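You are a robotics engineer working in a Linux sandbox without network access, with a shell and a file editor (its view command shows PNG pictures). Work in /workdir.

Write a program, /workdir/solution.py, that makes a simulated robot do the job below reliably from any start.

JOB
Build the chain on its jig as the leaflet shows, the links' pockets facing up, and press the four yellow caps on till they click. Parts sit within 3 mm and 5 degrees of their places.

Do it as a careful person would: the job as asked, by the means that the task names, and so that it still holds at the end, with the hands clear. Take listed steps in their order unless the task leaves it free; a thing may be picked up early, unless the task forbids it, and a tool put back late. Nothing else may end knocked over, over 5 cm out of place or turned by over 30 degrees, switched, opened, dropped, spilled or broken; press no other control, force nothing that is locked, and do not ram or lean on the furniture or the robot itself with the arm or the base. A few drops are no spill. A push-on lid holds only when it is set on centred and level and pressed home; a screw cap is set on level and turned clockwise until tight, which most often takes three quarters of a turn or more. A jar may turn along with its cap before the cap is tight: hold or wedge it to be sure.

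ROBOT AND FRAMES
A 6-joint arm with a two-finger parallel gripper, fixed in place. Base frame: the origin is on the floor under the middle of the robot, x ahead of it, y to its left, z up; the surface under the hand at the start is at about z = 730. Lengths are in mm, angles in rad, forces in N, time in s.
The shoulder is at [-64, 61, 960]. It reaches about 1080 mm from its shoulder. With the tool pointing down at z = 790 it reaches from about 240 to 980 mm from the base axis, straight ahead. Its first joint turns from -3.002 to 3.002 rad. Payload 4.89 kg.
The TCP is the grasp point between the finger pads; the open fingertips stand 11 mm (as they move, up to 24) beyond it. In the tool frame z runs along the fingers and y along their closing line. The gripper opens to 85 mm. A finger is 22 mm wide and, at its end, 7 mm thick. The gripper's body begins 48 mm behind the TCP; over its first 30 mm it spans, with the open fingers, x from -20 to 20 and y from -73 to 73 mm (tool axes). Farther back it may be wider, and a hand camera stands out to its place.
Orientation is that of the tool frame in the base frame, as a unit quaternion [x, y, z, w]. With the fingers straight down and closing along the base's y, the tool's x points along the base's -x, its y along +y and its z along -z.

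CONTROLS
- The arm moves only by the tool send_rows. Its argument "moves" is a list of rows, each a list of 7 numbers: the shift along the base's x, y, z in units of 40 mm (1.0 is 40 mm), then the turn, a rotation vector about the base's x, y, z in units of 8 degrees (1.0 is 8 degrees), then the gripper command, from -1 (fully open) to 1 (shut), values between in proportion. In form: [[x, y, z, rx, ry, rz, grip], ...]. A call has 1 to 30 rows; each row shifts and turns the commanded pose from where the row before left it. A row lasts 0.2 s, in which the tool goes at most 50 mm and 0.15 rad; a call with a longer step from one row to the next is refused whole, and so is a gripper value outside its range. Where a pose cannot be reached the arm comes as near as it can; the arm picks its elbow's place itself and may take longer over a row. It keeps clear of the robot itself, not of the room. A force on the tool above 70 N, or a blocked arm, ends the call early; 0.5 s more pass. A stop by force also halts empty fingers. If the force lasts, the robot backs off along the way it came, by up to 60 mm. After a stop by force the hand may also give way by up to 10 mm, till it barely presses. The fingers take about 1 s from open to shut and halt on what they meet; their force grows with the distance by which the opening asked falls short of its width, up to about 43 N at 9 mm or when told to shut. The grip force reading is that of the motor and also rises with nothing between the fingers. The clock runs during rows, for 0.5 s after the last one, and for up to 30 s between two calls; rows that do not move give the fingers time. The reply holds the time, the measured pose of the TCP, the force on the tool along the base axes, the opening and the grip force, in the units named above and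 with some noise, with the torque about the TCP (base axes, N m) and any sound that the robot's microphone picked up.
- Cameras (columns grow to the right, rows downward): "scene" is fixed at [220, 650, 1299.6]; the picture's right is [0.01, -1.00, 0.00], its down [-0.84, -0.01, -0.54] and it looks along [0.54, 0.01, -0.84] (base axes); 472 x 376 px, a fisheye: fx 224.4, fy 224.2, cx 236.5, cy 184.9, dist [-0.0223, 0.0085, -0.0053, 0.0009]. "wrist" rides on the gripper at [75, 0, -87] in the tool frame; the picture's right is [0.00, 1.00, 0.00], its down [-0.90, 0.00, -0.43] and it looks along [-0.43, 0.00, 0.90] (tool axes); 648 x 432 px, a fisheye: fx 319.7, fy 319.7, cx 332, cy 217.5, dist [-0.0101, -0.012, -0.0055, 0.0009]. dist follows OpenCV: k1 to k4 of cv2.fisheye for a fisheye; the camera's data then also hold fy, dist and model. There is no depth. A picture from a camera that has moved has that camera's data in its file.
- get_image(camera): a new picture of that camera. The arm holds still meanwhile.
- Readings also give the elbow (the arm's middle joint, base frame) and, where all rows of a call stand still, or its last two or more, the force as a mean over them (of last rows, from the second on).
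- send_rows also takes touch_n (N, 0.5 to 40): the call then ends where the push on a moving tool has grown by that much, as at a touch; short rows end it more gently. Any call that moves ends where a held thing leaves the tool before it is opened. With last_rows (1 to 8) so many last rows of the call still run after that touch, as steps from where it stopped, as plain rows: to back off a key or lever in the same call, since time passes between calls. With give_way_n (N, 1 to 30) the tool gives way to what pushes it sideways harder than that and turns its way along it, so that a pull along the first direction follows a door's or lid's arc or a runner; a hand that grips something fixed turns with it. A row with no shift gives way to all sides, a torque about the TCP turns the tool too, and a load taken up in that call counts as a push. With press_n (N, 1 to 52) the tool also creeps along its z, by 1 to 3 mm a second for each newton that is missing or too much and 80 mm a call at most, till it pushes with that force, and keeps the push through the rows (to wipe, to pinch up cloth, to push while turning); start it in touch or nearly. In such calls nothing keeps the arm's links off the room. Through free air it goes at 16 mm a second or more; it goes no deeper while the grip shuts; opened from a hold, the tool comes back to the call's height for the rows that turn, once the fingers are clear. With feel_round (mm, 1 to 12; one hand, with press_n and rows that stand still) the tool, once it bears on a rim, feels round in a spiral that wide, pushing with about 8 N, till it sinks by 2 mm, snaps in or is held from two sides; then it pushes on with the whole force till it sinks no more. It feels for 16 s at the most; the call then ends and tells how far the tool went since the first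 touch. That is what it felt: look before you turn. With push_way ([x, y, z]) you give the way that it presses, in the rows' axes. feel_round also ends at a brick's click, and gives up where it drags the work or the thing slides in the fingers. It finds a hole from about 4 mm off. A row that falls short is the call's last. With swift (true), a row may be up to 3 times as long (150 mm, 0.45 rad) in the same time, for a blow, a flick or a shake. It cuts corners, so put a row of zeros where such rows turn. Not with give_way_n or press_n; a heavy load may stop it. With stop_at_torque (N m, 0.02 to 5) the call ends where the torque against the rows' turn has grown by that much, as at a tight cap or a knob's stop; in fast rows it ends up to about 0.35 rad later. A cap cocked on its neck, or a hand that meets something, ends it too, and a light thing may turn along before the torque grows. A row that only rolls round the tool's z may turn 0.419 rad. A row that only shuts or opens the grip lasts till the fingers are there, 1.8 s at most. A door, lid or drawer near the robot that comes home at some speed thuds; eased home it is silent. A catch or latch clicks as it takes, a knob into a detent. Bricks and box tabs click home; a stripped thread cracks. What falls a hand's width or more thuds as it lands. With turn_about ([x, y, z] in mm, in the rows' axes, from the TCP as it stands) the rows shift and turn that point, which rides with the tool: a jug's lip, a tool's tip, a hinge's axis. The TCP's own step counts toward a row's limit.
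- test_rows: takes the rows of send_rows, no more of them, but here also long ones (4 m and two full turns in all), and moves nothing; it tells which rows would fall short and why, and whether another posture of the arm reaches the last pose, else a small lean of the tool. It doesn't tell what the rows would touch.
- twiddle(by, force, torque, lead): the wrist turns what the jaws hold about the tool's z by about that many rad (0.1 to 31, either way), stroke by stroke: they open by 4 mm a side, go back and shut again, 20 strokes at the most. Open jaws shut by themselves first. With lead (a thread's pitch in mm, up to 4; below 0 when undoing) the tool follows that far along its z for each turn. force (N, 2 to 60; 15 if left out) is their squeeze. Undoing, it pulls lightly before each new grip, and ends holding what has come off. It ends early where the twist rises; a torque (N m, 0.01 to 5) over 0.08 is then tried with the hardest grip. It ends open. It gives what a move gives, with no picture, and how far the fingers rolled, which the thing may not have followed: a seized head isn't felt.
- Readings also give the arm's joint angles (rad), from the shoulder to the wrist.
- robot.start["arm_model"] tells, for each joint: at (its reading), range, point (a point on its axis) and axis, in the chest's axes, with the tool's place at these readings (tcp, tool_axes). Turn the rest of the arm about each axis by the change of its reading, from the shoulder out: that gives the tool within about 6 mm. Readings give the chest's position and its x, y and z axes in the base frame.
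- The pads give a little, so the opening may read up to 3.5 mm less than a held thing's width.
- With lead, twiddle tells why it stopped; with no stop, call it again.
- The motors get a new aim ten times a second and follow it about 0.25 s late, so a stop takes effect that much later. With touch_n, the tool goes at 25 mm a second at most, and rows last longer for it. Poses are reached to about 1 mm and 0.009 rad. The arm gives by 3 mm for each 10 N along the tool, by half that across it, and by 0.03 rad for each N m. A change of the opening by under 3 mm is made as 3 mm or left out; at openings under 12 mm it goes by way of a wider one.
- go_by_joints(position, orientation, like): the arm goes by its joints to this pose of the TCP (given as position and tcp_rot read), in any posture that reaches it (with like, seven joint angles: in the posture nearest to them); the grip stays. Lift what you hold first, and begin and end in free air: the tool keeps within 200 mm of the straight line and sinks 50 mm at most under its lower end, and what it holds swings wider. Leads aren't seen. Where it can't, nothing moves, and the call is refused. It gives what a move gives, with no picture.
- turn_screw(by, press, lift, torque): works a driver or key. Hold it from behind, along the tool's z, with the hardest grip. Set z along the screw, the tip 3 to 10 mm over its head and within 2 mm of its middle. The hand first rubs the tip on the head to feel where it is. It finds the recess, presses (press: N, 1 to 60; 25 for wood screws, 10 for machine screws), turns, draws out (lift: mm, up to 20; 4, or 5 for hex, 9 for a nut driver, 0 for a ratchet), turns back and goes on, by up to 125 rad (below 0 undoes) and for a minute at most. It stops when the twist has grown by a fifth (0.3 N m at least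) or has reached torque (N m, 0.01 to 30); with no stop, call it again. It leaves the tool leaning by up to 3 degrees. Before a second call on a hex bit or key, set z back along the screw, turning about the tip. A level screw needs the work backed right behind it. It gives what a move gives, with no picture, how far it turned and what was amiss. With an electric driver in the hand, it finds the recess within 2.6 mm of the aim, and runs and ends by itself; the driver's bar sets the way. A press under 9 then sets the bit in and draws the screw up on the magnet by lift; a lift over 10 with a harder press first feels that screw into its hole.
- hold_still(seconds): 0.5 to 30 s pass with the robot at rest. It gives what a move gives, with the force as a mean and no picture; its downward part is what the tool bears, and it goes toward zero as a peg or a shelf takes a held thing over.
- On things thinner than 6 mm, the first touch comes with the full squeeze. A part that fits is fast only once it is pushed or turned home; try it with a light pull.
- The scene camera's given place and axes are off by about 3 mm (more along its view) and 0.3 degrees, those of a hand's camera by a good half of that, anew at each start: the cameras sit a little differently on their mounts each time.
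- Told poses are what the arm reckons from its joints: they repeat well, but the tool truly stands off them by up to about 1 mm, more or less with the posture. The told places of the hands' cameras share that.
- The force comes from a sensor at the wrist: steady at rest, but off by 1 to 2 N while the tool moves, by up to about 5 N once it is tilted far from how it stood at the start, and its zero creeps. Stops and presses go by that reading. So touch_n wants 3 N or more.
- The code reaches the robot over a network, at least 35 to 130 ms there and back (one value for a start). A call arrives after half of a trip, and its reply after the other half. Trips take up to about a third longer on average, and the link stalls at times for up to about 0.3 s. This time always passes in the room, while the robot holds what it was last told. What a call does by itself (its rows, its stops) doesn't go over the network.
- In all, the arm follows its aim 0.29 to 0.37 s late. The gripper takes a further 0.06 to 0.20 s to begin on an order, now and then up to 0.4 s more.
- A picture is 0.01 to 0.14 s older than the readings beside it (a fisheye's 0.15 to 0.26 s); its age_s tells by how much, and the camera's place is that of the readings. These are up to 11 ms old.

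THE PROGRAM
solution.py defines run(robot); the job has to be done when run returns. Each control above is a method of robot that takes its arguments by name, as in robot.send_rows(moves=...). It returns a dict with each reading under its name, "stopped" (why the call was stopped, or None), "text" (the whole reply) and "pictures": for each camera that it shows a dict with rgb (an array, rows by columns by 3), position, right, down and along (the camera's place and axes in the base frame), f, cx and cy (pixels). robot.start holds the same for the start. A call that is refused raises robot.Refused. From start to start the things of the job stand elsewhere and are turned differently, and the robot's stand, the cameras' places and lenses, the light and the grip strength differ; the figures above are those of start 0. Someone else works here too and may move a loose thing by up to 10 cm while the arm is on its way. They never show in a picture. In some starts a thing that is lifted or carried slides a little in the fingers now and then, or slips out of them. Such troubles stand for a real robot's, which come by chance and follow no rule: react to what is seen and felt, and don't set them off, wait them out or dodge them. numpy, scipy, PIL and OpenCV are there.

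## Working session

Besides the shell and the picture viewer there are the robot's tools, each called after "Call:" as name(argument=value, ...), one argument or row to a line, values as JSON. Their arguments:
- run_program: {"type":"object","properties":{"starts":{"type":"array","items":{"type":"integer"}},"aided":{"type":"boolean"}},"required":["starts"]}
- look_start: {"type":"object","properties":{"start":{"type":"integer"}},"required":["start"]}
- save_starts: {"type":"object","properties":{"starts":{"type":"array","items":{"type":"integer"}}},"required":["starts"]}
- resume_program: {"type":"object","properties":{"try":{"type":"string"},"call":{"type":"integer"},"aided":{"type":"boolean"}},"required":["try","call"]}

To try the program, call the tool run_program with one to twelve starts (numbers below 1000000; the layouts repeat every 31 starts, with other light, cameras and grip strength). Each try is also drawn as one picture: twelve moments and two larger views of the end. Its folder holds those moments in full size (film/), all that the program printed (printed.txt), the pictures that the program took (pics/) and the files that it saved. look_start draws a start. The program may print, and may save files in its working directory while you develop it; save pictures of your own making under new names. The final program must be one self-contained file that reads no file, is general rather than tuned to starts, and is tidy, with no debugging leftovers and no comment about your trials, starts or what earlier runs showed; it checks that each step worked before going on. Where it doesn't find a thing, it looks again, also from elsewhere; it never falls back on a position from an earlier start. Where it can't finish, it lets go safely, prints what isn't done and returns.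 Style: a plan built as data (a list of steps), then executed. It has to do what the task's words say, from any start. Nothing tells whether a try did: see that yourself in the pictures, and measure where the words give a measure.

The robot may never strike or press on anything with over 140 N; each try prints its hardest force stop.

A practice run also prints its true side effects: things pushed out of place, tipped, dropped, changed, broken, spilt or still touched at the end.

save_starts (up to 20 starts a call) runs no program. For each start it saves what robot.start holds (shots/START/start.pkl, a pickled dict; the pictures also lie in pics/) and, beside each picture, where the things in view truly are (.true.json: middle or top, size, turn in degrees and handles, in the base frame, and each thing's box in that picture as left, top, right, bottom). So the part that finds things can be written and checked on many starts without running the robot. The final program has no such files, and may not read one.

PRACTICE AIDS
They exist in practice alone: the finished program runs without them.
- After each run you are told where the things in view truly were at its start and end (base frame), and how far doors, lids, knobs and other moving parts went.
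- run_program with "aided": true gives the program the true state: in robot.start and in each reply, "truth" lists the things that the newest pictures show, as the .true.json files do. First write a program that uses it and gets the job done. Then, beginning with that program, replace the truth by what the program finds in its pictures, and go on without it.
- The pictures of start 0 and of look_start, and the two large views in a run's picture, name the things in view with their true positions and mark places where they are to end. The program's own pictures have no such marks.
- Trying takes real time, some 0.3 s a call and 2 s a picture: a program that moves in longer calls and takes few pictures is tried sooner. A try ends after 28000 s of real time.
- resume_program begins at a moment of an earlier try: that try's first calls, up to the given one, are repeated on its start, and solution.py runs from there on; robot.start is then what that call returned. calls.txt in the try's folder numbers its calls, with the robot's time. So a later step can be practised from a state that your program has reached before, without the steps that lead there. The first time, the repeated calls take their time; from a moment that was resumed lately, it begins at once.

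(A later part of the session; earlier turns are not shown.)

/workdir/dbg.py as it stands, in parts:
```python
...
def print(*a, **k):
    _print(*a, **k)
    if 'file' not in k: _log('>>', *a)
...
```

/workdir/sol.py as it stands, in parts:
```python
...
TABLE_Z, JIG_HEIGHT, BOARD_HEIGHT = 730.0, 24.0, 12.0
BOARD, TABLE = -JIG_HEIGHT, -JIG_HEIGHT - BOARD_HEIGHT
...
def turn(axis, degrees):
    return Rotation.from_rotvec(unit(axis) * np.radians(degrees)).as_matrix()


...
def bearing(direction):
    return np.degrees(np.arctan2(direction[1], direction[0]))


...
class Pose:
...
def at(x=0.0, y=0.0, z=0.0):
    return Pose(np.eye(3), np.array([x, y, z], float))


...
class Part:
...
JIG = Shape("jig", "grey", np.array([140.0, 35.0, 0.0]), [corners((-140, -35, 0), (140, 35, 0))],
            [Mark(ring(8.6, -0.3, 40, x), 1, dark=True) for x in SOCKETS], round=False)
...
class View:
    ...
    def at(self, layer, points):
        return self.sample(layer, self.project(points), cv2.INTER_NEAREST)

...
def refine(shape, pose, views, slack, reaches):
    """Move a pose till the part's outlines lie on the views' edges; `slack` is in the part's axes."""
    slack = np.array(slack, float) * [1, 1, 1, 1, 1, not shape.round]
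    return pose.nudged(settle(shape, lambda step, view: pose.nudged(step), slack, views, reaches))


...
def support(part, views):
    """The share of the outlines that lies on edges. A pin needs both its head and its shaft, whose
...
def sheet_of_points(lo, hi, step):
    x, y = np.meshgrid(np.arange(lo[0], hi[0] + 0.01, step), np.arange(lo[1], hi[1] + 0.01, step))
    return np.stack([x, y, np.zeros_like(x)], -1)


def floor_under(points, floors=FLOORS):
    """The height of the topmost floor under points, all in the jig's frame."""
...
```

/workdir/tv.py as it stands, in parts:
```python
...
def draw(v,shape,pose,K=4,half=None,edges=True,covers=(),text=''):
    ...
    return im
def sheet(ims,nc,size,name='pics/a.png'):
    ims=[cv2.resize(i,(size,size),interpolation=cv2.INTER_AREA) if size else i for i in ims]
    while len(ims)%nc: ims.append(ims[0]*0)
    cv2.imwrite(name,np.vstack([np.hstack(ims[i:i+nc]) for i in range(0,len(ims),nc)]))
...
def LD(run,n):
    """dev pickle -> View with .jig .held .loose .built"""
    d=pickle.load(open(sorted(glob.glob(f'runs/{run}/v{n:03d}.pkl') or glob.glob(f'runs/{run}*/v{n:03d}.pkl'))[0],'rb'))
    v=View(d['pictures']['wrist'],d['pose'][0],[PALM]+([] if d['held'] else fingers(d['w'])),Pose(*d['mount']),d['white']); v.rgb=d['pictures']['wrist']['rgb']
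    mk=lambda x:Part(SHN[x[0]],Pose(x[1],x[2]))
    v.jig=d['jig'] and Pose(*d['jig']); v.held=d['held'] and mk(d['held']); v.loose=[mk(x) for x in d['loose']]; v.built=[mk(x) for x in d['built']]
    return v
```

Call:
run_program(
  starts=[100,101,104,106,109,110,117,119,122,123,124,125],
)

```text
start 100: the program ran to its end; ended at 944 s after 489 calls; force stops 0; side effects: none; picture: runs/021_start100/film.png
truly, at the start (base frame, mm): chain pin middle [339.0, 593.0, 775.0], turned -45.0 degrees; chain pin middle [300.0, 632.0, 775.0], turned -45.0 degrees; chain pin middle [622.0, 310.0, 775.0], turned -45.0 degrees; chain pin middle [660.0, 272.0, 775.0], turned -45.0 degrees; blue link middle [467.0, 772.0, 750.0], turned -90.0 degrees; blue link middle [752.0, 342.0, 750.0], turned -45.0 degrees; blue link middle [551.0, 562.0, 750.0], turned 132.0 degrees; blue link middle [771.0, 468.0, 750.0], turned -103.0 degrees; red link middle [356.0, 703.0, 750.0], turned -138.0 degrees; bronze roller middle [212.0, 765.0, 744.0], turned -151.0 degrees; bronze roller middle [755.0, 149.0, 745.0], turned -142.0 degrees; pin cap middle [888.0, 315.0, 749.0], turned 75.0 degrees; pin cap middle [695.0, 518.0, 749.0], turned -133.0 degrees; pin cap middle [704.0, 372.0, 749.0], turned 56.0 degrees; chain jig middle [498.0, 470.0, 754.0], turned -45.0 degrees; chain kit board middle [565.0, 537.0, 740.0], turned -45.0 degrees
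truly, at the end (base frame, mm): blue link middle [547.0, 422.0, 806.0], turned -135.0 degrees; blue link middle [450.0, 518.0, 806.0], turned -135.0 degrees; blue link middle [450.0, 518.0, 774.0], turned 45.0 degrees; blue link middle [547.0, 422.0, 774.0], turned -135.0 degrees; red link middle [498.0, 470.0, 790.0], turned 45.0 degrees; bronze roller middle [427.0, 542.0, 790.0], turned 27.0 degrees; bronze roller middle [571.0, 398.0, 790.0], turned 75.0 degrees; pin cap middle [522.0, 446.0, 821.0], turned 20.0 degrees; pin cap middle [571.0, 398.0, 821.0], turned -159.0 degrees; pin cap middle [426.0, 542.0, 821.0], turned 155.0 degrees; pin cap middle [474.0, 494.0, 821.0], turned -5.0 degrees; chain jig middle [498.0, 470.0, 754.0], turned -45.0 degrees; chain kit board middle [565.0, 537.0, 740.0], turned -45.0 degrees; leaflet middle [749.0, 733.0, 863.0], turned -46.0 degrees
roller onto pin 1: the fingers missed the roller
roller onto pin 4: the roller slipped out of the fingers
cap onto pin 3: the cap can't be made out in the fingers

start 101: the program ran to its end; ended at 746 s after 399 calls; force stops 0; side effects: none; picture: runs/021_start101/film.png
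truly, at the start (base frame, mm): chain pin middle [339.0, 664.0, 775.0], turned -45.0 degrees; chain pin middle [300.0, 703.0, 775.0], turned -45.0 degrees; chain pin middle [621.0, 381.0, 775.0], turned -45.0 degrees; chain pin middle [660.0, 342.0, 775.0], turned -45.0 degrees; blue link middle [359.0, 776.0, 750.0], turned 59.0 degrees; blue link middle [870.0, 424.0, 750.0], turned 52.0 degrees; blue link middle [704.0, 622.0, 750.0], turned -163.0 degrees; blue link middle [635.0, 522.0, 750.0], turned 29.0 degrees; red link middle [284.0, 870.0, 750.0], turned 27.0 degrees; bronze roller middle [227.0, 687.0, 738.0], turned -156.0 degrees; bronze roller middle [635.0, 297.0, 744.0], turned -146.0 degrees; pin cap middle [462.0, 760.0, 749.0], turned 66.0 degrees; chain jig middle [498.0, 540.0, 754.0], turned -45.0 degrees; chain kit board middle [565.0, 608.0, 740.0], turned -45.0 degrees
truly, at the end (base frame, mm): blue link middle [450.0, 589.0, 806.0], turned -135.0 degrees; blue link middle [546.0, 493.0, 806.0], turned 45.0 degrees; blue link middle [546.0, 493.0, 774.0], turned 45.0 degrees; blue link middle [450.0, 589.0, 774.0], turned -135.0 degrees; red link middle [498.0, 541.0, 790.0], turned -135.0 degrees; bronze roller middle [570.0, 469.0, 790.0], turned 99.0 degrees; bronze roller middle [426.0, 613.0, 790.0], turned 125.0 degrees; pin cap middle [522.0, 517.0, 821.0], turned 156.0 degrees; pin cap middle [570.0, 469.0, 821.0], turned -153.0 degrees; pin cap middle [426.0, 613.0, 821.0], turned -155.0 degrees; pin cap middle [474.0, 565.0, 821.0], turned -37.0 degrees; chain jig middle [498.0, 540.0, 754.0], turned -45.0 degrees; chain kit board middle [565.0, 608.0, 740.0], turned -45.0 degrees; leaflet middle [752.0, 795.0, 863.0],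 turned -45.0 degrees
cap onto pin 1: the fingers missed the cap

start 104: the program ran to its end; ended at 863 s after 437 calls; force stops 0; side effects: none; picture: runs/021_start104/film.png
truly, at the start (base frame, mm): chain pin middle [303.0, 699.0, 775.0], turned -45.0 degrees; chain pin middle [264.0, 738.0, 775.0], turned -45.0 degrees; blue link middle [308.0, 870.0, 750.0], turned -114.0 degrees; blue link middle [805.0, 348.0, 749.0], turned -113.0 degrees; blue link middle [586.0, 689.0, 750.0], turned -101.0 degrees; blue link middle [520.0, 802.0, 750.0], turned 64.0 degrees; red link middle [392.0, 903.0, 750.0], turned 46.0 degrees; bronze roller middle [208.0, 877.0, 750.0], turned -13.0 degrees; bronze roller middle [480.0, 425.0, 738.0], turned 154.0 degrees; pin cap middle [381.0, 794.0, 749.0], turned 67.0 degrees; pin cap middle [515.0, 725.0, 749.0], turned 79.0 degrees
truly, at the end (base frame, mm): blue link middle [415.0, 624.0, 806.0], turned 45.0 degrees; blue link middle [511.0, 528.0, 806.0], turned -135.0 degrees; blue link middle [415.0, 624.0, 774.0], turned -135.0 degrees; blue link middle [511.0, 528.0, 774.0], turned 45.0 degrees; red link middle [463.0, 576.0, 790.0], turned -135.0 degrees; bronze roller middle [535.0, 504.0, 790.0], turned -132.0 degrees; bronze roller middle [391.0, 648.0, 790.0], turned 79.0 degrees; pin cap middle [535.0, 504.0, 821.0], turned -141.0 degrees; pin cap middle [487.0, 552.0, 821.0], turned -6.0 degrees; pin cap middle [439.0, 600.0, 821.0], turned -36.0 degrees; pin cap middle [390.0, 648.0, 821.0], turned -15.0 degrees; chain jig middle [463.0, 576.0, 754.0], turned -45.0 degrees; chain kit board middle [530.0, 643.0, 740.0], turned -45.0 degrees; leaflet middle [712.0, 845.0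, 863.0], turned -45.0 degrees

start 106: the program ran to its end; ended at 977 s after 509 calls; force stops 0; side effects: none; picture: runs/021_start106/film.png
truly, at the start (base frame, mm): chain pin middle [406.0, 668.0, 775.0], turned -45.0 degrees; blue link middle [490.0, 776.0, 750.0], turned -45.0 degrees; blue link middle [941.0, 258.0, 746.0], turned -58.0 degrees; blue link middle [613.0, 640.0, 750.0], turned -35.0 degrees; blue link middle [791.0, 380.0, 750.0], turned 93.0 degrees; red link middle [487.0, 885.0, 750.0], turned -55.0 degrees; bronze roller middle [346.0, 586.0, 738.0], turned 173.0 degrees; pin cap middle [681.0, 623.0, 749.0], turned -165.0 degrees; pin cap middle [733.0, 624.0, 749.0], turned 130.0 degrees
truly, at the end (base frame, mm): blue link middle [556.0, 553.0, 806.0], turned -135.0 degrees; blue link middle [653.0, 457.0, 806.0], turned -135.0 degrees; blue link middle [556.0, 553.0, 774.0], turned -135.0 degrees; blue link middle [652.0, 457.0, 774.0], turned 45.0 degrees; red link middle [604.0, 505.0, 790.0], turned -135.0 degrees; bronze roller middle [532.0, 577.0, 790.0], turned 82.0 degrees; bronze roller middle [676.0, 433.0, 790.0], turned -175.0 degrees; pin cap middle [628.0, 481.0, 821.0], turned -80.0 degrees; pin cap middle [676.0, 433.0, 821.0], turned 97.0 degrees; pin cap middle [532.0, 577.0, 821.0], turned 118.0 degrees; pin cap middle [580.0, 529.0, 821.0], turned 58.0 degrees; chain jig middle [604.0, 505.0, 754.0], turned -45.0 degrees; chain kit board middle [671.0, 572.0, 740.0], turned -45.0 degrees; leaflet middle [858.0, 759.0, 863.0], turned -45.0 degrees
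roller onto pin 4: the roller has swung in the fingers
roller onto pin 4: the fingers missed the roller

start 109: the program ran to its end; ended at 936 s after 469 calls; force stops 0; side effects: none; picture: runs/021_start109/film.png
truly, at the start (base frame, mm): chain pin middle [268.0, 664.0, 775.0], turned -45.0 degrees; chain pin middle [229.0, 703.0, 775.0], turned -45.0 degrees; chain pin middle [551.0, 381.0, 775.0], turned -45.0 degrees; chain pin middle [590.0, 342.0, 775.0], turned -45.0 degrees; blue link middle [201.0, 899.0, 745.0], turned -54.0 degrees; blue link middle [682.0, 413.0, 750.0], turned -45.0 degrees; blue link middle [349.0, 745.0, 750.0], turned -45.0 degrees; blue link middle [631.0, 623.0, 750.0], turned 45.0 degrees; red link middle [307.0, 851.0, 750.0], turned -41.0 degrees; bronze roller middle [235.0, 643.0, 750.0], turned -155.0 degrees; bronze roller middle [648.0, 202.0, 738.0], turned -56.0 degrees; pin cap middle [774.0, 365.0, 749.0], turned 138.0 degrees; pin cap middle [849.0, 380.0, 737.0], turned -39.0 degrees; pin cap middle [509.0, 672.0, 749.0], turned 78.0 degrees; pin cap middle [416.0, 714.0, 749.0], turned 168.0 degrees; chain jig middle [427.0, 540.0, 754.0], turned -45.0 degrees
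truly, at the end (base frame, mm): blue link middle [476.0, 493.0, 806.0], turned -135.0 degrees; blue link middle [380.0, 589.0, 806.0], turned -135.0 degrees; blue link middle [379.0, 589.0, 774.0], turned -135.0 degrees; blue link middle [476.0, 493.0, 774.0], turned 45.0 degrees; red link middle [428.0, 541.0, 790.0], turned -135.0 degrees; bronze roller middle [355.0, 613.0, 790.0], turned 131.0 degrees; bronze roller middle [500.0, 468.0, 790.0], turned -147.0 degrees; pin cap middle [452.0, 517.0, 821.0], turned 76.0 degrees; pin cap middle [500.0, 469.0, 821.0], turned -34.0 degrees; pin cap middle [355.0, 613.0, 821.0], turned -15.0 degrees; pin cap middle [404.0, 565.0, 821.0], turned 41.0 degrees; chain jig middle [427.0, 540.0, 754.0], turned -45.0 degrees; chain kit board middle [494.0, 607.0, 740.0], turned -45.0 degrees; leaflet middle [700.0, 781.0, 863.0], turned -46.0 degrees
pin 4 into its socket: no pin can be seen and reached
roller onto pin 1: the roller slipped out of the fingers
cap onto pin 2: the cap slipped out of the fingers

start 110: the program ran to its end; ended at 709 s after 395 calls; force stops 0; side effects: none; picture: runs/021_start110/film.png
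truly, at the start (base frame, mm): chain pin middle [233.0, 699.0, 775.0], turned -45.0 degrees; chain pin middle [194.0, 738.0, 775.0], turned -45.0 degrees; chain pin middle [515.0, 416.0, 775.0], turned -45.0 degrees; chain pin middle [554.0, 378.0, 775.0], turned -45.0 degrees; blue link middle [264.0, 830.0, 750.0], turned -45.0 degrees; blue link middle [715.0, 523.0, 750.0], turned -150.0 degrees; blue link middle [288.0, 762.0, 750.0], turned 128.0 degrees; blue link middle [515.0, 752.0, 750.0], turned 21.0 degrees; red link middle [224.0, 923.0, 750.0], turned 97.0 degrees; bronze roller middle [143.0, 863.0, 750.0], turned 23.0 degrees; bronze roller middle [432.0, 428.0, 744.0], turned 80.0 degrees; pin cap middle [528.0, 631.0, 749.0], turned -26.0 degrees; pin cap middle [478.0, 590.0, 749.0], turned -159.0 degrees
truly, at the end (base frame, mm): blue link middle [344.0, 624.0, 806.0], turned 45.0 degrees; blue link middle [441.0, 528.0, 806.0], turned 45.0 degrees; blue link middle [344.0, 624.0, 774.0], turned -135.0 degrees; blue link middle [441.0, 528.0, 774.0], turned 45.0 degrees; red link middle [392.0, 576.0, 790.0], turned -135.0 degrees; bronze roller middle [465.0, 503.0, 790.0], turned 84.0 degrees; bronze roller middle [320.0, 648.0, 790.0], turned 168.0 degrees; pin cap middle [416.0, 552.0, 821.0], turned -112.0 degrees; pin cap middle [465.0, 504.0, 821.0], turned 130.0 degrees; pin cap middle [368.0, 600.0, 821.0], turned 66.0 degrees; pin cap middle [320.0, 648.0, 821.0], turned -67.0 degrees; chain jig middle [392.0, 576.0, 754.0], turned -45.0 degrees; chain kit board middle [459.0, 643.0, 740.0], turned -45.0 degrees; leaflet middle [645.0, 843.0, 863.0], turned -45.0 degrees

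start 117: the program ran to its end; ended at 761 s after 407 calls; force stops 0; side effects: none; picture: runs/021_start117/film.png
truly, at the start (base frame, mm): chain pin middle [229.0, 703.0, 775.0], turned -45.0 degrees; chain pin middle [551.0, 381.0, 775.0], turned -45.0 degrees; chain pin middle [590.0, 342.0, 775.0], turned -45.0 degrees; blue link middle [300.0, 795.0, 750.0], turned -45.0 degrees; blue link middle [827.0, 417.0, 750.0], turned -105.0 degrees; blue link middle [455.0, 801.0, 750.0], turned -143.0 degrees; blue link middle [665.0, 556.0, 750.0], turned -66.0 degrees; red link middle [307.0, 881.0, 750.0], turned -59.0 degrees; bronze roller middle [282.0, 705.0, 750.0], turned -141.0 degrees; bronze roller middle [400.0, 451.0, 738.0], turned -104.0 degrees; pin cap middle [662.0, 451.0, 749.0], turned 20.0 degrees; pin cap middle [789.0, 286.0, 737.0], turned 142.0 degrees; pin cap middle [554.0, 712.0, 749.0], turned 158.0 degrees; pin cap middle [535.0, 629.0, 749.0], turned -44.0 degrees
truly, at the end (base frame, mm): blue link middle [379.0, 589.0, 806.0], turned -135.0 degrees; blue link middle [476.0, 493.0, 806.0], turned -135.0 degrees; blue link middle [475.0, 493.0, 774.0], turned 45.0 degrees; blue link middle [379.0, 589.0, 774.0], turned -135.0 degrees; red link middle [427.0, 541.0, 790.0], turned -135.0 degrees; bronze roller middle [500.0, 469.0, 790.0], turned 128.0 degrees; pin cap middle [451.0, 517.0, 821.0], turned -59.0 degrees; pin cap middle [499.0, 469.0, 821.0], turned -79.0 degrees; pin cap middle [403.0, 565.0, 821.0], turned 67.0 degrees; pin cap middle [355.0, 613.0, 821.0], turned -135.0 degrees; chain jig middle [427.0, 540.0, 754.0], turned -45.0 degrees; chain kit board middle [494.0, 608.0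, 740.0], turned -45.0 degrees; leaflet middle [681.0, 795.0, 863.0], turned -45.0 degrees

start 119: the program ran to its end; ended at 724 s after 403 calls; force stops 0; side effects: none; picture: runs/021_start119/film.png
truly, at the start (base frame, mm): chain pin middle [622.0, 381.0, 775.0], turned -45.0 degrees; chain pin middle [660.0, 342.0, 775.0], turned -45.0 degrees; blue link middle [264.0, 870.0, 750.0], turned 134.0 degrees; blue link middle [820.0, 444.0, 750.0], turned 51.0 degrees; blue link middle [502.0, 727.0, 750.0], turned -19.0 degrees; blue link middle [694.0, 629.0, 750.0], turned 36.0 degrees; red link middle [420.0, 826.0, 750.0], turned 118.0 degrees; bronze roller middle [202.0, 684.0, 738.0], turned -152.0 degrees; bronze roller middle [555.0, 376.0, 744.0], turned -158.0 degrees; pin cap middle [728.0, 460.0, 749.0], turned -22.0 degrees
truly, at the end (base frame, mm): blue link middle [547.0, 493.0, 806.0], turned 45.0 degrees; blue link middle [450.0, 589.0, 806.0], turned 45.0 degrees; blue link middle [450.0, 589.0, 774.0], turned -135.0 degrees; blue link middle [546.0, 493.0, 774.0], turned 45.0 degrees; red link middle [498.0, 541.0, 790.0], turned 45.0 degrees; bronze roller middle [571.0, 469.0, 790.0], turned 104.0 degrees; bronze roller middle [426.0, 614.0, 790.0], turned 133.0 degrees; pin cap middle [522.0, 516.0, 821.0], turned -136.0 degrees; pin cap middle [571.0, 469.0, 821.0], turned 147.0 degrees; pin cap middle [426.0, 613.0, 821.0], turned 42.0 degrees; pin cap middle [474.0, 565.0, 821.0], turned -101.0 degrees; chain jig middle [498.0, 540.0, 754.0], turned -45.0 degrees; chain kit board middle [565.0, 607.0, 740.0], turned -45.0 degrees; leaflet middle [766.0, 791.0, 863.0], turned -45.0 degrees

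start 122: the program ran to its end; ended at 96 s after 42 calls; force stops 0; side effects: none; picture: runs/021_start122/film.png
truly, at the start (base frame, mm): chain pin middle [233.0, 699.0, 775.0], turned -45.0 degrees; chain pin middle [194.0, 738.0, 775.0], turned -45.0 degrees; chain pin middle [515.0, 416.0, 775.0], turned -45.0 degrees; chain pin middle [554.0, 378.0, 775.0], turned -45.0 degrees; blue link middle [262.0, 796.0, 750.0], turned -62.0 degrees; blue link middle [730.0, 474.0, 750.0], turned -127.0 degrees; blue link middle [457.0, 782.0, 750.0], turned 15.0 degrees; blue link middle [578.0, 648.0, 750.0], turned 73.0 degrees; red link middle [201.0, 928.0, 750.0], turned 96.0 degrees; bronze roller middle [123.0, 888.0, 744.0], turned -164.0 degrees; bronze roller middle [560.0, 453.0, 750.0], turned -71.0 degrees; pin cap middle [649.0, 393.0, 749.0], turned 118.0 degrees; pin cap middle [700.0, 434.0, 749.0], turned 22.0 degrees; pin cap middle [513.0, 707.0, 749.0], turned -53.0 degrees; pin cap middle [612.0, 535.0, 749.0], turned 141.0 degrees
truly, at the end (base frame, mm): chain pin middle [233.0, 699.0, 775.0], turned -45.0 degrees; chain pin middle [194.0, 738.0, 775.0], turned -45.0 degrees; blue link middle [262.0, 796.0, 750.0], turned -62.0 degrees; blue link middle [730.0, 474.0, 750.0], turned -127.0 degrees; blue link middle [457.0, 782.0, 750.0], turned 15.0 degrees; blue link middle [578.0, 648.0, 750.0], turned 73.0 degrees; red link middle [201.0, 928.0, 750.0], turned 96.0 degrees; bronze roller middle [123.0, 888.0, 744.0], turned -164.0 degrees; bronze roller middle [560.0, 453.0, 750.0], turned -71.0 degrees
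Stopped: the jig is nowhere to be seen
Not done: pin 1 into its socket
Not done: pin 2 into its socket
Not done: pin 3 into its socket
Not done: pin 4 into its socket
Not done: lower blue link onto pins 1 and 2
Not done: lower blue link onto pins 3 and 4
Not done: roller onto pin 1
Not done: roller onto pin 4
Not done: red link onto pins 2 and 3
Not done: upper blue link onto pins 1 and 2
Not done: upper blue link onto pins 3 and 4
Not done: cap onto pin 1
Not done: cap onto pin 2
Not done: cap onto pin 3
Not done: cap onto pin 4

start 123: the program ran to its end; ended at 782 s after 409 calls; force stops 0; side effects: none; picture: runs/021_start123/film.png
truly, at the start (base frame, mm): chain pin middle [303.0, 629.0, 775.0], turned -45.0 degrees; chain pin middle [264.0, 668.0, 775.0], turned -45.0 degrees; chain pin middle [586.0, 346.0, 775.0], turned -45.0 degrees; chain pin middle [625.0, 307.0, 775.0], turned -45.0 degrees; blue link middle [414.0, 823.0, 750.0], turned -171.0 degrees; blue link middle [843.0, 400.0, 750.0], turned 127.0 degrees; blue link middle [519.0, 611.0, 750.0], turned 120.0 degrees; blue link middle [600.0, 496.0, 750.0], turned 44.0 degrees; red link middle [310.0, 853.0, 750.0], turned -61.0 degrees; bronze roller middle [211.0, 759.0, 750.0], turned -27.0 degrees; bronze roller middle [479.0, 322.0, 738.0], turned -101.0 degrees; pin cap middle [804.0, 269.0, 739.0], turned -135.0 degrees; pin cap middle [741.0, 447.0, 749.0], turned -82.0 degrees; pin cap middle [402.0, 663.0, 749.0], turned 165.0 degrees; pin cap middle [482.0, 769.0, 749.0], turned -180.0 degrees
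truly, at the end (base frame, mm): blue link middle [415.0, 554.0, 806.0], turned 45.0 degrees; blue link middle [511.0, 457.0, 806.0], turned 45.0 degrees; blue link middle [414.0, 554.0, 774.0], turned 45.0 degrees; blue link middle [511.0, 457.0, 774.0], turned 45.0 degrees; red link middle [463.0, 506.0, 790.0], turned -135.0 degrees; bronze roller middle [535.0, 433.0, 790.0], turned -148.0 degrees; bronze roller middle [390.0, 578.0, 790.0], turned -177.0 degrees; pin cap middle [535.0, 433.0, 821.0], turned -151.0 degrees; pin cap middle [487.0, 481.0, 821.0], turned -157.0 degrees; pin cap middle [390.0, 578.0, 821.0], turned 72.0 degrees; pin cap middle [439.0, 530.0, 821.0], turned 90.0 degrees; chain jig middle [463.0, 505.0, 754.0], turned -45.0 degrees; chain kit board middle [530.0, 572.0, 740.0], turned -45.0 degrees; leaflet middle [726.0, 755.0, 863.0], turned -46.0 degrees
cap onto pin 4: the cap slipped out of the fingers

start 124: the program ran to its end; ended at 92 s after 43 calls; force stops 0; side effects: none; picture: runs/021_start124/film.png
truly, at the start (base frame, mm): chain pin middle [303.0, 629.0, 775.0], turned -45.0 degrees; chain pin middle [264.0, 668.0, 775.0], turned -45.0 degrees; chain pin middle [586.0, 346.0, 775.0], turned -45.0 degrees; chain pin middle [625.0, 307.0, 775.0], turned -45.0 degrees; blue link middle [279.0, 777.0, 750.0], turned -113.0 degrees; blue link middle [808.0, 436.0, 750.0], turned 39.0 degrees; blue link middle [447.0, 761.0, 750.0], turned -27.0 degrees; blue link middle [705.0, 469.0, 750.0], turned 149.0 degrees; red link middle [312.0, 899.0, 750.0], turned -35.0 degrees; bronze roller middle [380.0, 481.0, 744.0], turned 123.0 degrees; bronze roller middle [708.0, 200.0, 750.0],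 turned 10.0 degrees; pin cap middle [809.0, 290.0, 749.0], turned -119.0 degrees; pin cap middle [694.0, 383.0, 749.0], turned -84.0 degrees; pin cap middle [593.0, 600.0, 749.0], turned 145.0 degrees; pin cap middle [674.0, 558.0, 749.0], turned -136.0 degrees; chain jig middle [462.0, 505.0, 754.0], turned -45.0 degrees
truly, at the end (base frame, mm): chain pin middle [303.0, 629.0, 775.0], turned -45.0 degrees; chain pin middle [264.0, 668.0, 775.0], turned -45.0 degrees; chain pin middle [586.0, 346.0, 775.0], turned -45.0 degrees; chain pin middle [625.0, 307.0, 775.0], turned -45.0 degrees; blue link middle [279.0, 777.0, 750.0], turned -113.0 degrees; blue link middle [808.0, 436.0, 750.0], turned 39.0 degrees; blue link middle [447.0, 761.0, 750.0], turned -27.0 degrees; blue link middle [705.0, 469.0, 750.0], turned 149.0 degrees; red link middle [312.0, 899.0, 750.0], turned -35.0 degrees; bronze roller middle [380.0, 481.0, 744.0], turned 123.0 degrees; bronze roller middle [708.0, 200.0, 750.0], turned 10.0 degrees; pin cap middle [809.0, 290.0, 749.0], turned -119.0 degrees; pin cap middle [694.0, 383.0, 749.0], turned -84.0 degrees; pin cap middle [593.0, 600.0, 749.0], turned 145.0 degrees; pin cap middle [674.0, 558.0, 749.0], turned -136.0 degrees
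Stopped: the jig is nowhere to be seen
Not done: pin 1 into its socket
Not done: pin 2 into its socket
Not done: pin 3 into its socket
Not done: pin 4 into its socket
Not done: lower blue link onto pins 1 and 2
Not done: lower blue link onto pins 3 and 4
Not done: roller onto pin 1
Not done: roller onto pin 4
Not done: red link onto pins 2 and 3
Not done: upper blue link onto pins 1 and 2
Not done: upper blue link onto pins 3 and 4
Not done: cap onto pin 1
Not done: cap onto pin 2
Not done: cap onto pin 3
Not done: cap onto pin 4

start 125: the program ran to its end; ended at 832 s after 428 calls; force stops 0; side effects: none; picture: runs/021_start125/film.png
truly, at the start (base frame, mm): chain pin middle [303.0, 629.0, 775.0], turned -45.0 degrees; chain pin middle [264.0, 668.0, 775.0], turned -45.0 degrees; chain pin middle [586.0, 346.0, 775.0], turned -45.0 degrees; chain pin middle [625.0, 307.0, 775.0], turned -45.0 degrees; blue link middle [285.0, 828.0, 750.0], turned -134.0 degrees; blue link middle [754.0, 356.0, 750.0], turned 73.0 degrees; blue link middle [559.0, 684.0, 750.0], turned -90.0 degrees; blue link middle [730.0, 513.0, 750.0], turned 14.0 degrees; red link middle [392.0, 826.0, 750.0], turned -129.0 degrees; bronze roller middle [354.0, 438.0, 738.0], turned 100.0 degrees; bronze roller middle [454.0, 380.0, 738.0], turned 34.0 degrees; pin cap middle [837.0, 416.0, 749.0], turned 87.0 degrees; pin cap middle [860.0, 319.0, 739.0], turned 47.0 degrees; pin cap middle [455.0, 753.0, 749.0], turned 130.0 degrees; pin cap middle [347.0, 687.0, 749.0], turned 70.0 degrees; chain jig middle [462.0, 505.0, 754.0], turned -45.0 degrees
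truly, at the end (base frame, mm): blue link middle [511.0, 457.0, 806.0], turned 45.0 degrees; blue link middle [415.0, 553.0, 806.0], turned 45.0 degrees; blue link middle [415.0, 554.0, 774.0], turned -135.0 degrees; blue link middle [511.0, 457.0, 774.0], turned -135.0 degrees; red link middle [463.0, 505.0, 790.0], turned 45.0 degrees; bronze roller middle [535.0, 433.0, 790.0], turned 9.0 degrees; pin cap middle [487.0, 481.0, 821.0], turned 25.0 degrees; pin cap middle [535.0, 433.0, 821.0], turned -72.0 degrees; pin cap middle [439.0, 529.0, 821.0], turned 24.0 degrees; pin cap middle [391.0, 578.0, 821.0], turned -29.0 degrees; chain jig middle [463.0, 505.0, 754.0], turned -45.0 degrees; chain kit board middle [530.0, 572.0, 740.0], turned -45.0 degrees; leaflet middle [719.0, 762.0, 863.0], turned -44.0 degrees
cap onto pin 4: the cap slipped out of the fingers
```

```bash
cd /workdir; cp -r src src_v7; python3 - <<'E'
from tv import *
ims=[]
for s in (122,124):
  for n in (1,2,3):
    v=LD(f'021_start{s}',n); im=np.ascontiguousarray(v.rgb[:,:,::-1]).copy(); cv2.putText(im,f'{s}:{n}',(5,20),0,0.7,(0,255,0),2); ims.append(cv2.resize(im,(486,324),interpolation=cv2.INTER_AREA))
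for s in (122,124):
    v=LD(f'021_start{s}',1); w=np.clip(v.warmth/0.2,0,1)*v.clear; ims.append(cv2.resize(cv2.cvtColor((w*255).astype(np.uint8),cv2.COLOR_GRAY2BGR),(486,324),interpolation=cv2.INTER_AREA))
v=LD(f'021_start123',1); w=np.clip(v.warmth/0.2,0,1)*v.clear; ims.append(cv2.resize(cv2.cvtColor((w*255).astype(np.uint8),cv2.COLOR_GRAY2BGR),(486,324),interpolation=cv2.INTER_AREA))
cv2.imwrite('pics/a.png',np.vstack([np.hstack(ims[i:i+3]) for i in (0,3,6)]))
E
head -12 runs/021_start122/log.txt | cut -c1-200
```

```text
      c1 t1 n2 d[0. 0. 0.]  -> [ 526.4  176.2 1090.4] w85.3 F[0.0, 0.2, 0.3] mean force: [0.01, 0.0, 0.0]
      c2 t2 n2 d[0. 0. 0.]  -> [ 526.4  176.2 1090.4] w85.3 F[-0.2, 0.1, 0.1] mean force: [0.01, 0.01, -0.01]
      c3 t4 n4 d[94.9 35.8  0. ]  -> [ 621.5  212.1 1090.3] w85.3 F[0.1, -0.5, 0.2] 
      c4 pic v001
      c5 t8 n10 d[-181.4  252.2    0.1]  -> [ 439.4  464.  1090.5] w85.3 F[-0.3, -0.7, -0.2] 
      c6 pic v002
      c7 t10 n6 d[ -6.9 148.1 -90.2]  -> [ -0.2  54.5 233.9] w85.3 F[-0.1, -0.3, -0.2] 
      c8 pic v003
      c9 t16 n21 d[ 220.3 -708.7   90.5]  -> [ 651.9  -96.4 1090.4] w85.3 F[-0.3, -0.2, 0.2] 
      c10 pic v004
      c11 t23 n24 d[-494.9  688.5    0. ]  -> [ 158.   591.2 1090.2] w85.3 F[0.0, -0.6, 0.1] 
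      c12 pic v005
```

View /workdir/pics/a.png

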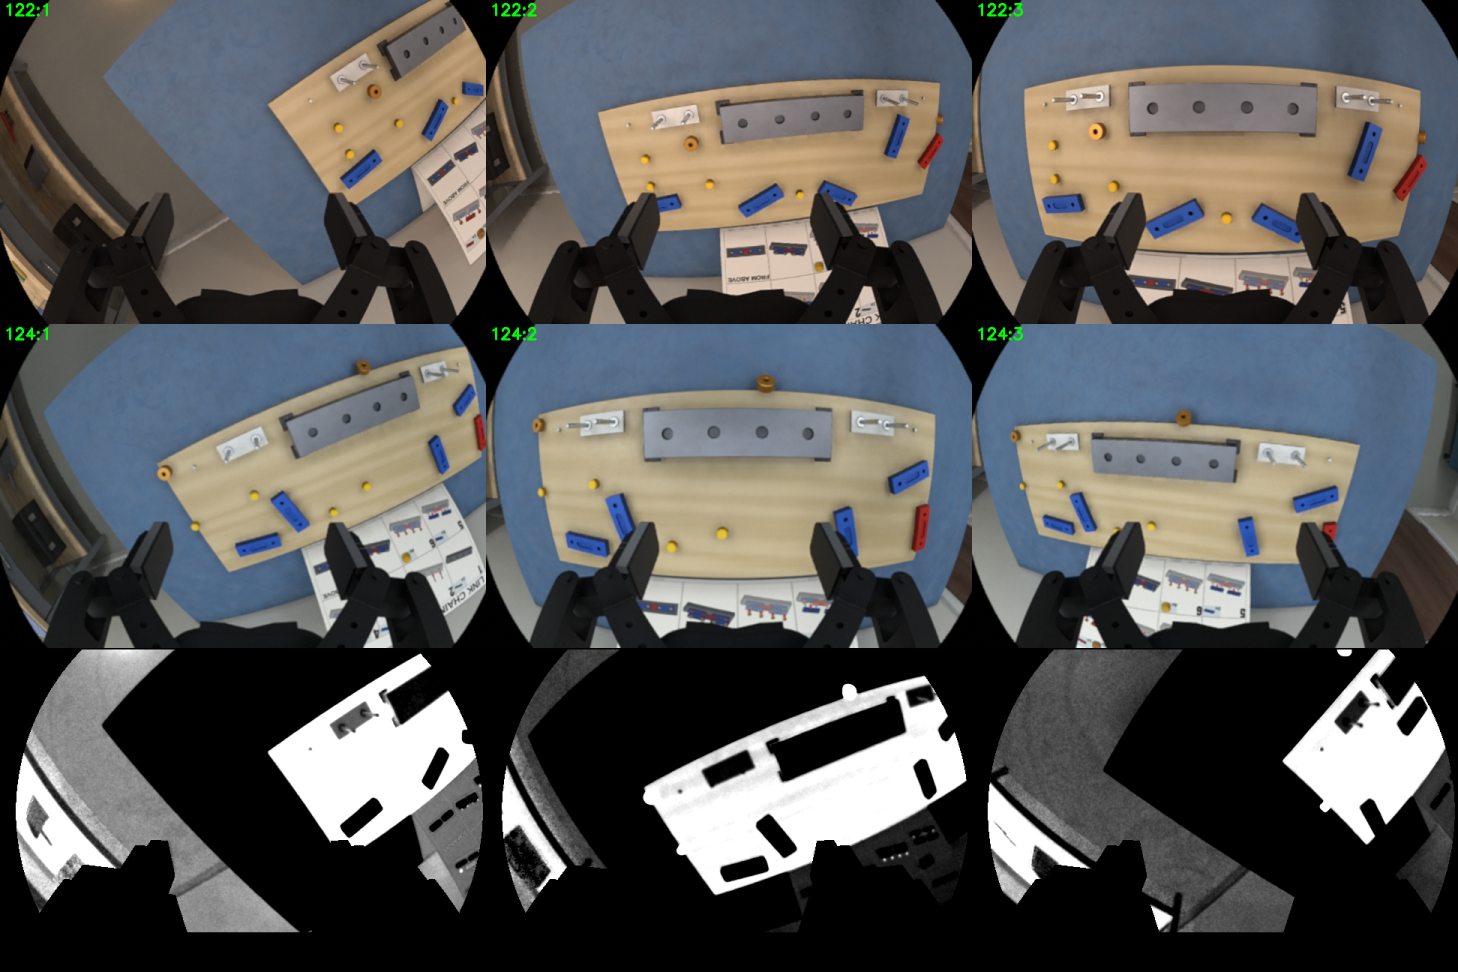

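```bash
cd /workdir && cat > t_jig.py <<'E'
from tv import *
import re,sys,time
def cands(view):
    template = (floor_under(sheet_of_points((-175, -100), (175, 100), 5.0)) == BOARD).astype(np.float32)
    points = sheet_of_points((-700, -700), (700, 700), 5.0)
    wood = np.clip(view.warmth / 0.2, 0, 1) * view.clear
    grain = (np.indices(points.shape[:2]).sum(0) % 2).astype(np.float32) / 3
    matches = []
    for yaw in range(0, 360, 5):
        frame = Pose(turn(Z, yaw), np.r_[view.camera.t[:2], TABLE_Z - TABLE])
        scores = cv2.matchTemplate(view.at(wood, frame(points)) + grain, template, cv2.TM_CCOEFF_NORMED)
        _, score, _, (col, row) = cv2.minMaxLoc(scores)
        matches.append((score, frame * at(*(points[row, col] + (175, 100, 0)))))
    matches.sort(key=lambda match: -match[0])
    return matches[:6]
for run,n in (('021_start122',2),('021_start122',3),('021_start124',1),('021_start124',2),('021_start123',3)):
    v=LD(run,n); print(run,n)
    ims=[]
    for sc,p in cands(v):
        q=refine(JIG,p,[v],(8,8,0,0,0,4),(10,8,6,4,2))
        print('  %.2f'%sc,p.t.round(1),round(bearing(p.R[:,0]),1),'->',q.t.round(1),round(bearing(q.R[:,0]),1),'sup %.2f'%support(Part(JIG,q),[v]), v.at(v.clear,q(JIG.corners)).all())
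ims=[]
for run,n in (('021_start122',3),('021_start124',2)):
    v=LD(run,n); q=max((refine(JIG,p,[v],(8,8,0,0,0,4),(10,8,6,4,2)) for _,p in cands(v)),key=lambda q:support(Part(JIG,q),[v]))
    im=draw(v,JIG,q,K=5); h=im.shape[0]; ims.append(cv2.resize(im[h//3:2*h//3],(1400,466)))
cv2.imwrite('pics/a.png',np.vstack(ims))
E
python3 t_jig.py
```

```text
021_start122 2
  0.88 [394.5 573.1 766. ] -45.0 -> [393.4 573.1 766. ] -45.1 sup 0.75 True
  0.78 [397.1 568.7 766. ] -50.0 -> [393.4 573.  766. ] -45.1 sup 0.75 True
  0.77 [391.7 571.2 766. ] -40.0 -> [393.6 572.9 766. ] -45.1 sup 0.75 True
  0.62 [396.3 569.1 766. ] -55.0 -> [393.4 573.  766. ] -45.1 sup 0.75 True
  0.62 [396.3 571.2 766. ] -35.0 -> [393.7 572.8 766. ] -45.1 sup 0.75 True
  0.53 [779.8 187.8 766. ] -135.0 -> [783.1 180.3 766. ] -130.5 sup 0.15 True
021_start122 3
  0.82 [395.9 576.1 766. ] -45.0 -> [392.2 574.1 766. ] -45.1 sup 0.55 True
  0.75 [395.6 576.4 766. ] -40.0 -> [392.2 574.1 766. ] -45.0 sup 0.55 True
  0.75 [393.  579.6 766. ] -50.0 -> [392.1 574.1 766. ] -45.2 sup 0.55 True
  0.60 [395.2 576.6 766. ] -35.0 -> [392.1 574.1 766. ] -44.8 sup 0.55 True
  0.60 [389.5 576.6 766. ] -55.0 -> [392.1 574.  766. ] -45.2 sup 0.55 True
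  0.53 [646.9 565.5 766. ] 135.0 -> [649.3 567.1 766. ] 134.6 sup 0.18 False
021_start124 1
  0.88 [469.7 500.2 766. ] -45.0 -> [466.  503.2 766. ] -45.2 sup 0.85 True
  0.76 [466.3 498.5 766. ] -40.0 -> [466.  503.2 766. ] -45.2 sup 0.84 True
  0.75 [469.4 499.6 766. ] -50.0 -> [466.  503.2 766. ] -45.2 sup 0.85 True
  0.62 [469.9 499.  766. ] -35.0 -> [466.  503.2 766. ] -45.2 sup 0.84 True
  0.60 [469.  500.7 766. ] -55.0 -> [465.9 503.2 766. ] -45.2 sup 0.85 True
  0.54 [660.3 689.5 766. ] 125.0 -> [659.5 694.3 766. ] 119.7 sup 0.21 False
021_start124 2
  0.82 [466.  509.9 766. ] -45.0 -> [464.7 505.  766. ] -45.3 sup 0.61 True
  0.75 [469.2 506.7 766. ] -40.0 -> [464.7 505.  766. ] -45.3 sup 0.61 True
  0.74 [462.8 506.7 766. ] -50.0 -> [464.7 505.  766. ] -45.3 sup 0.60 True
  0.62 [466.  502.9 766. ] -35.0 -> [464.7 505.  766. ] -45.2 sup 0.61 True
  0.60 [463.1 506.9 766. ] -55.0 -> [464.7 505.  766. ] -45.3 sup 0.61 True
  0.51 [466.  502.9 766. ] -30.0 -> [459.9 500.6 766. ] -34.4 sup 0.15 True
021_start123 3
  0.72 [464.9 506.1 766. ] -45.0 -> [462.3 502.4 766. ] -45.4 sup 0.80 True
  0.65 [465.2 505.7 766. ] -50.0 -> [462.3 502.4 766. ] -45.4 sup 0.80 True
  0.63 [464.6 506.4 766. ] -40.0 -> [462.3 502.4 766. ] -45.4 sup 0.80 True
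  0.52 [461.4 502.5 766. ] -55.0 -> [462.3 502.4 766. ] -45.4 sup 0.80 True
  0.50 [434.6 832.1 766. ] 115.0 -> [430.5 831.7 766. ] 113.6 sup 0.13 False
  0.49 [461.4 502.5 766. ] -35.0 -> [462.3 502.4 766. ] -45.3 sup 0.80 True
```

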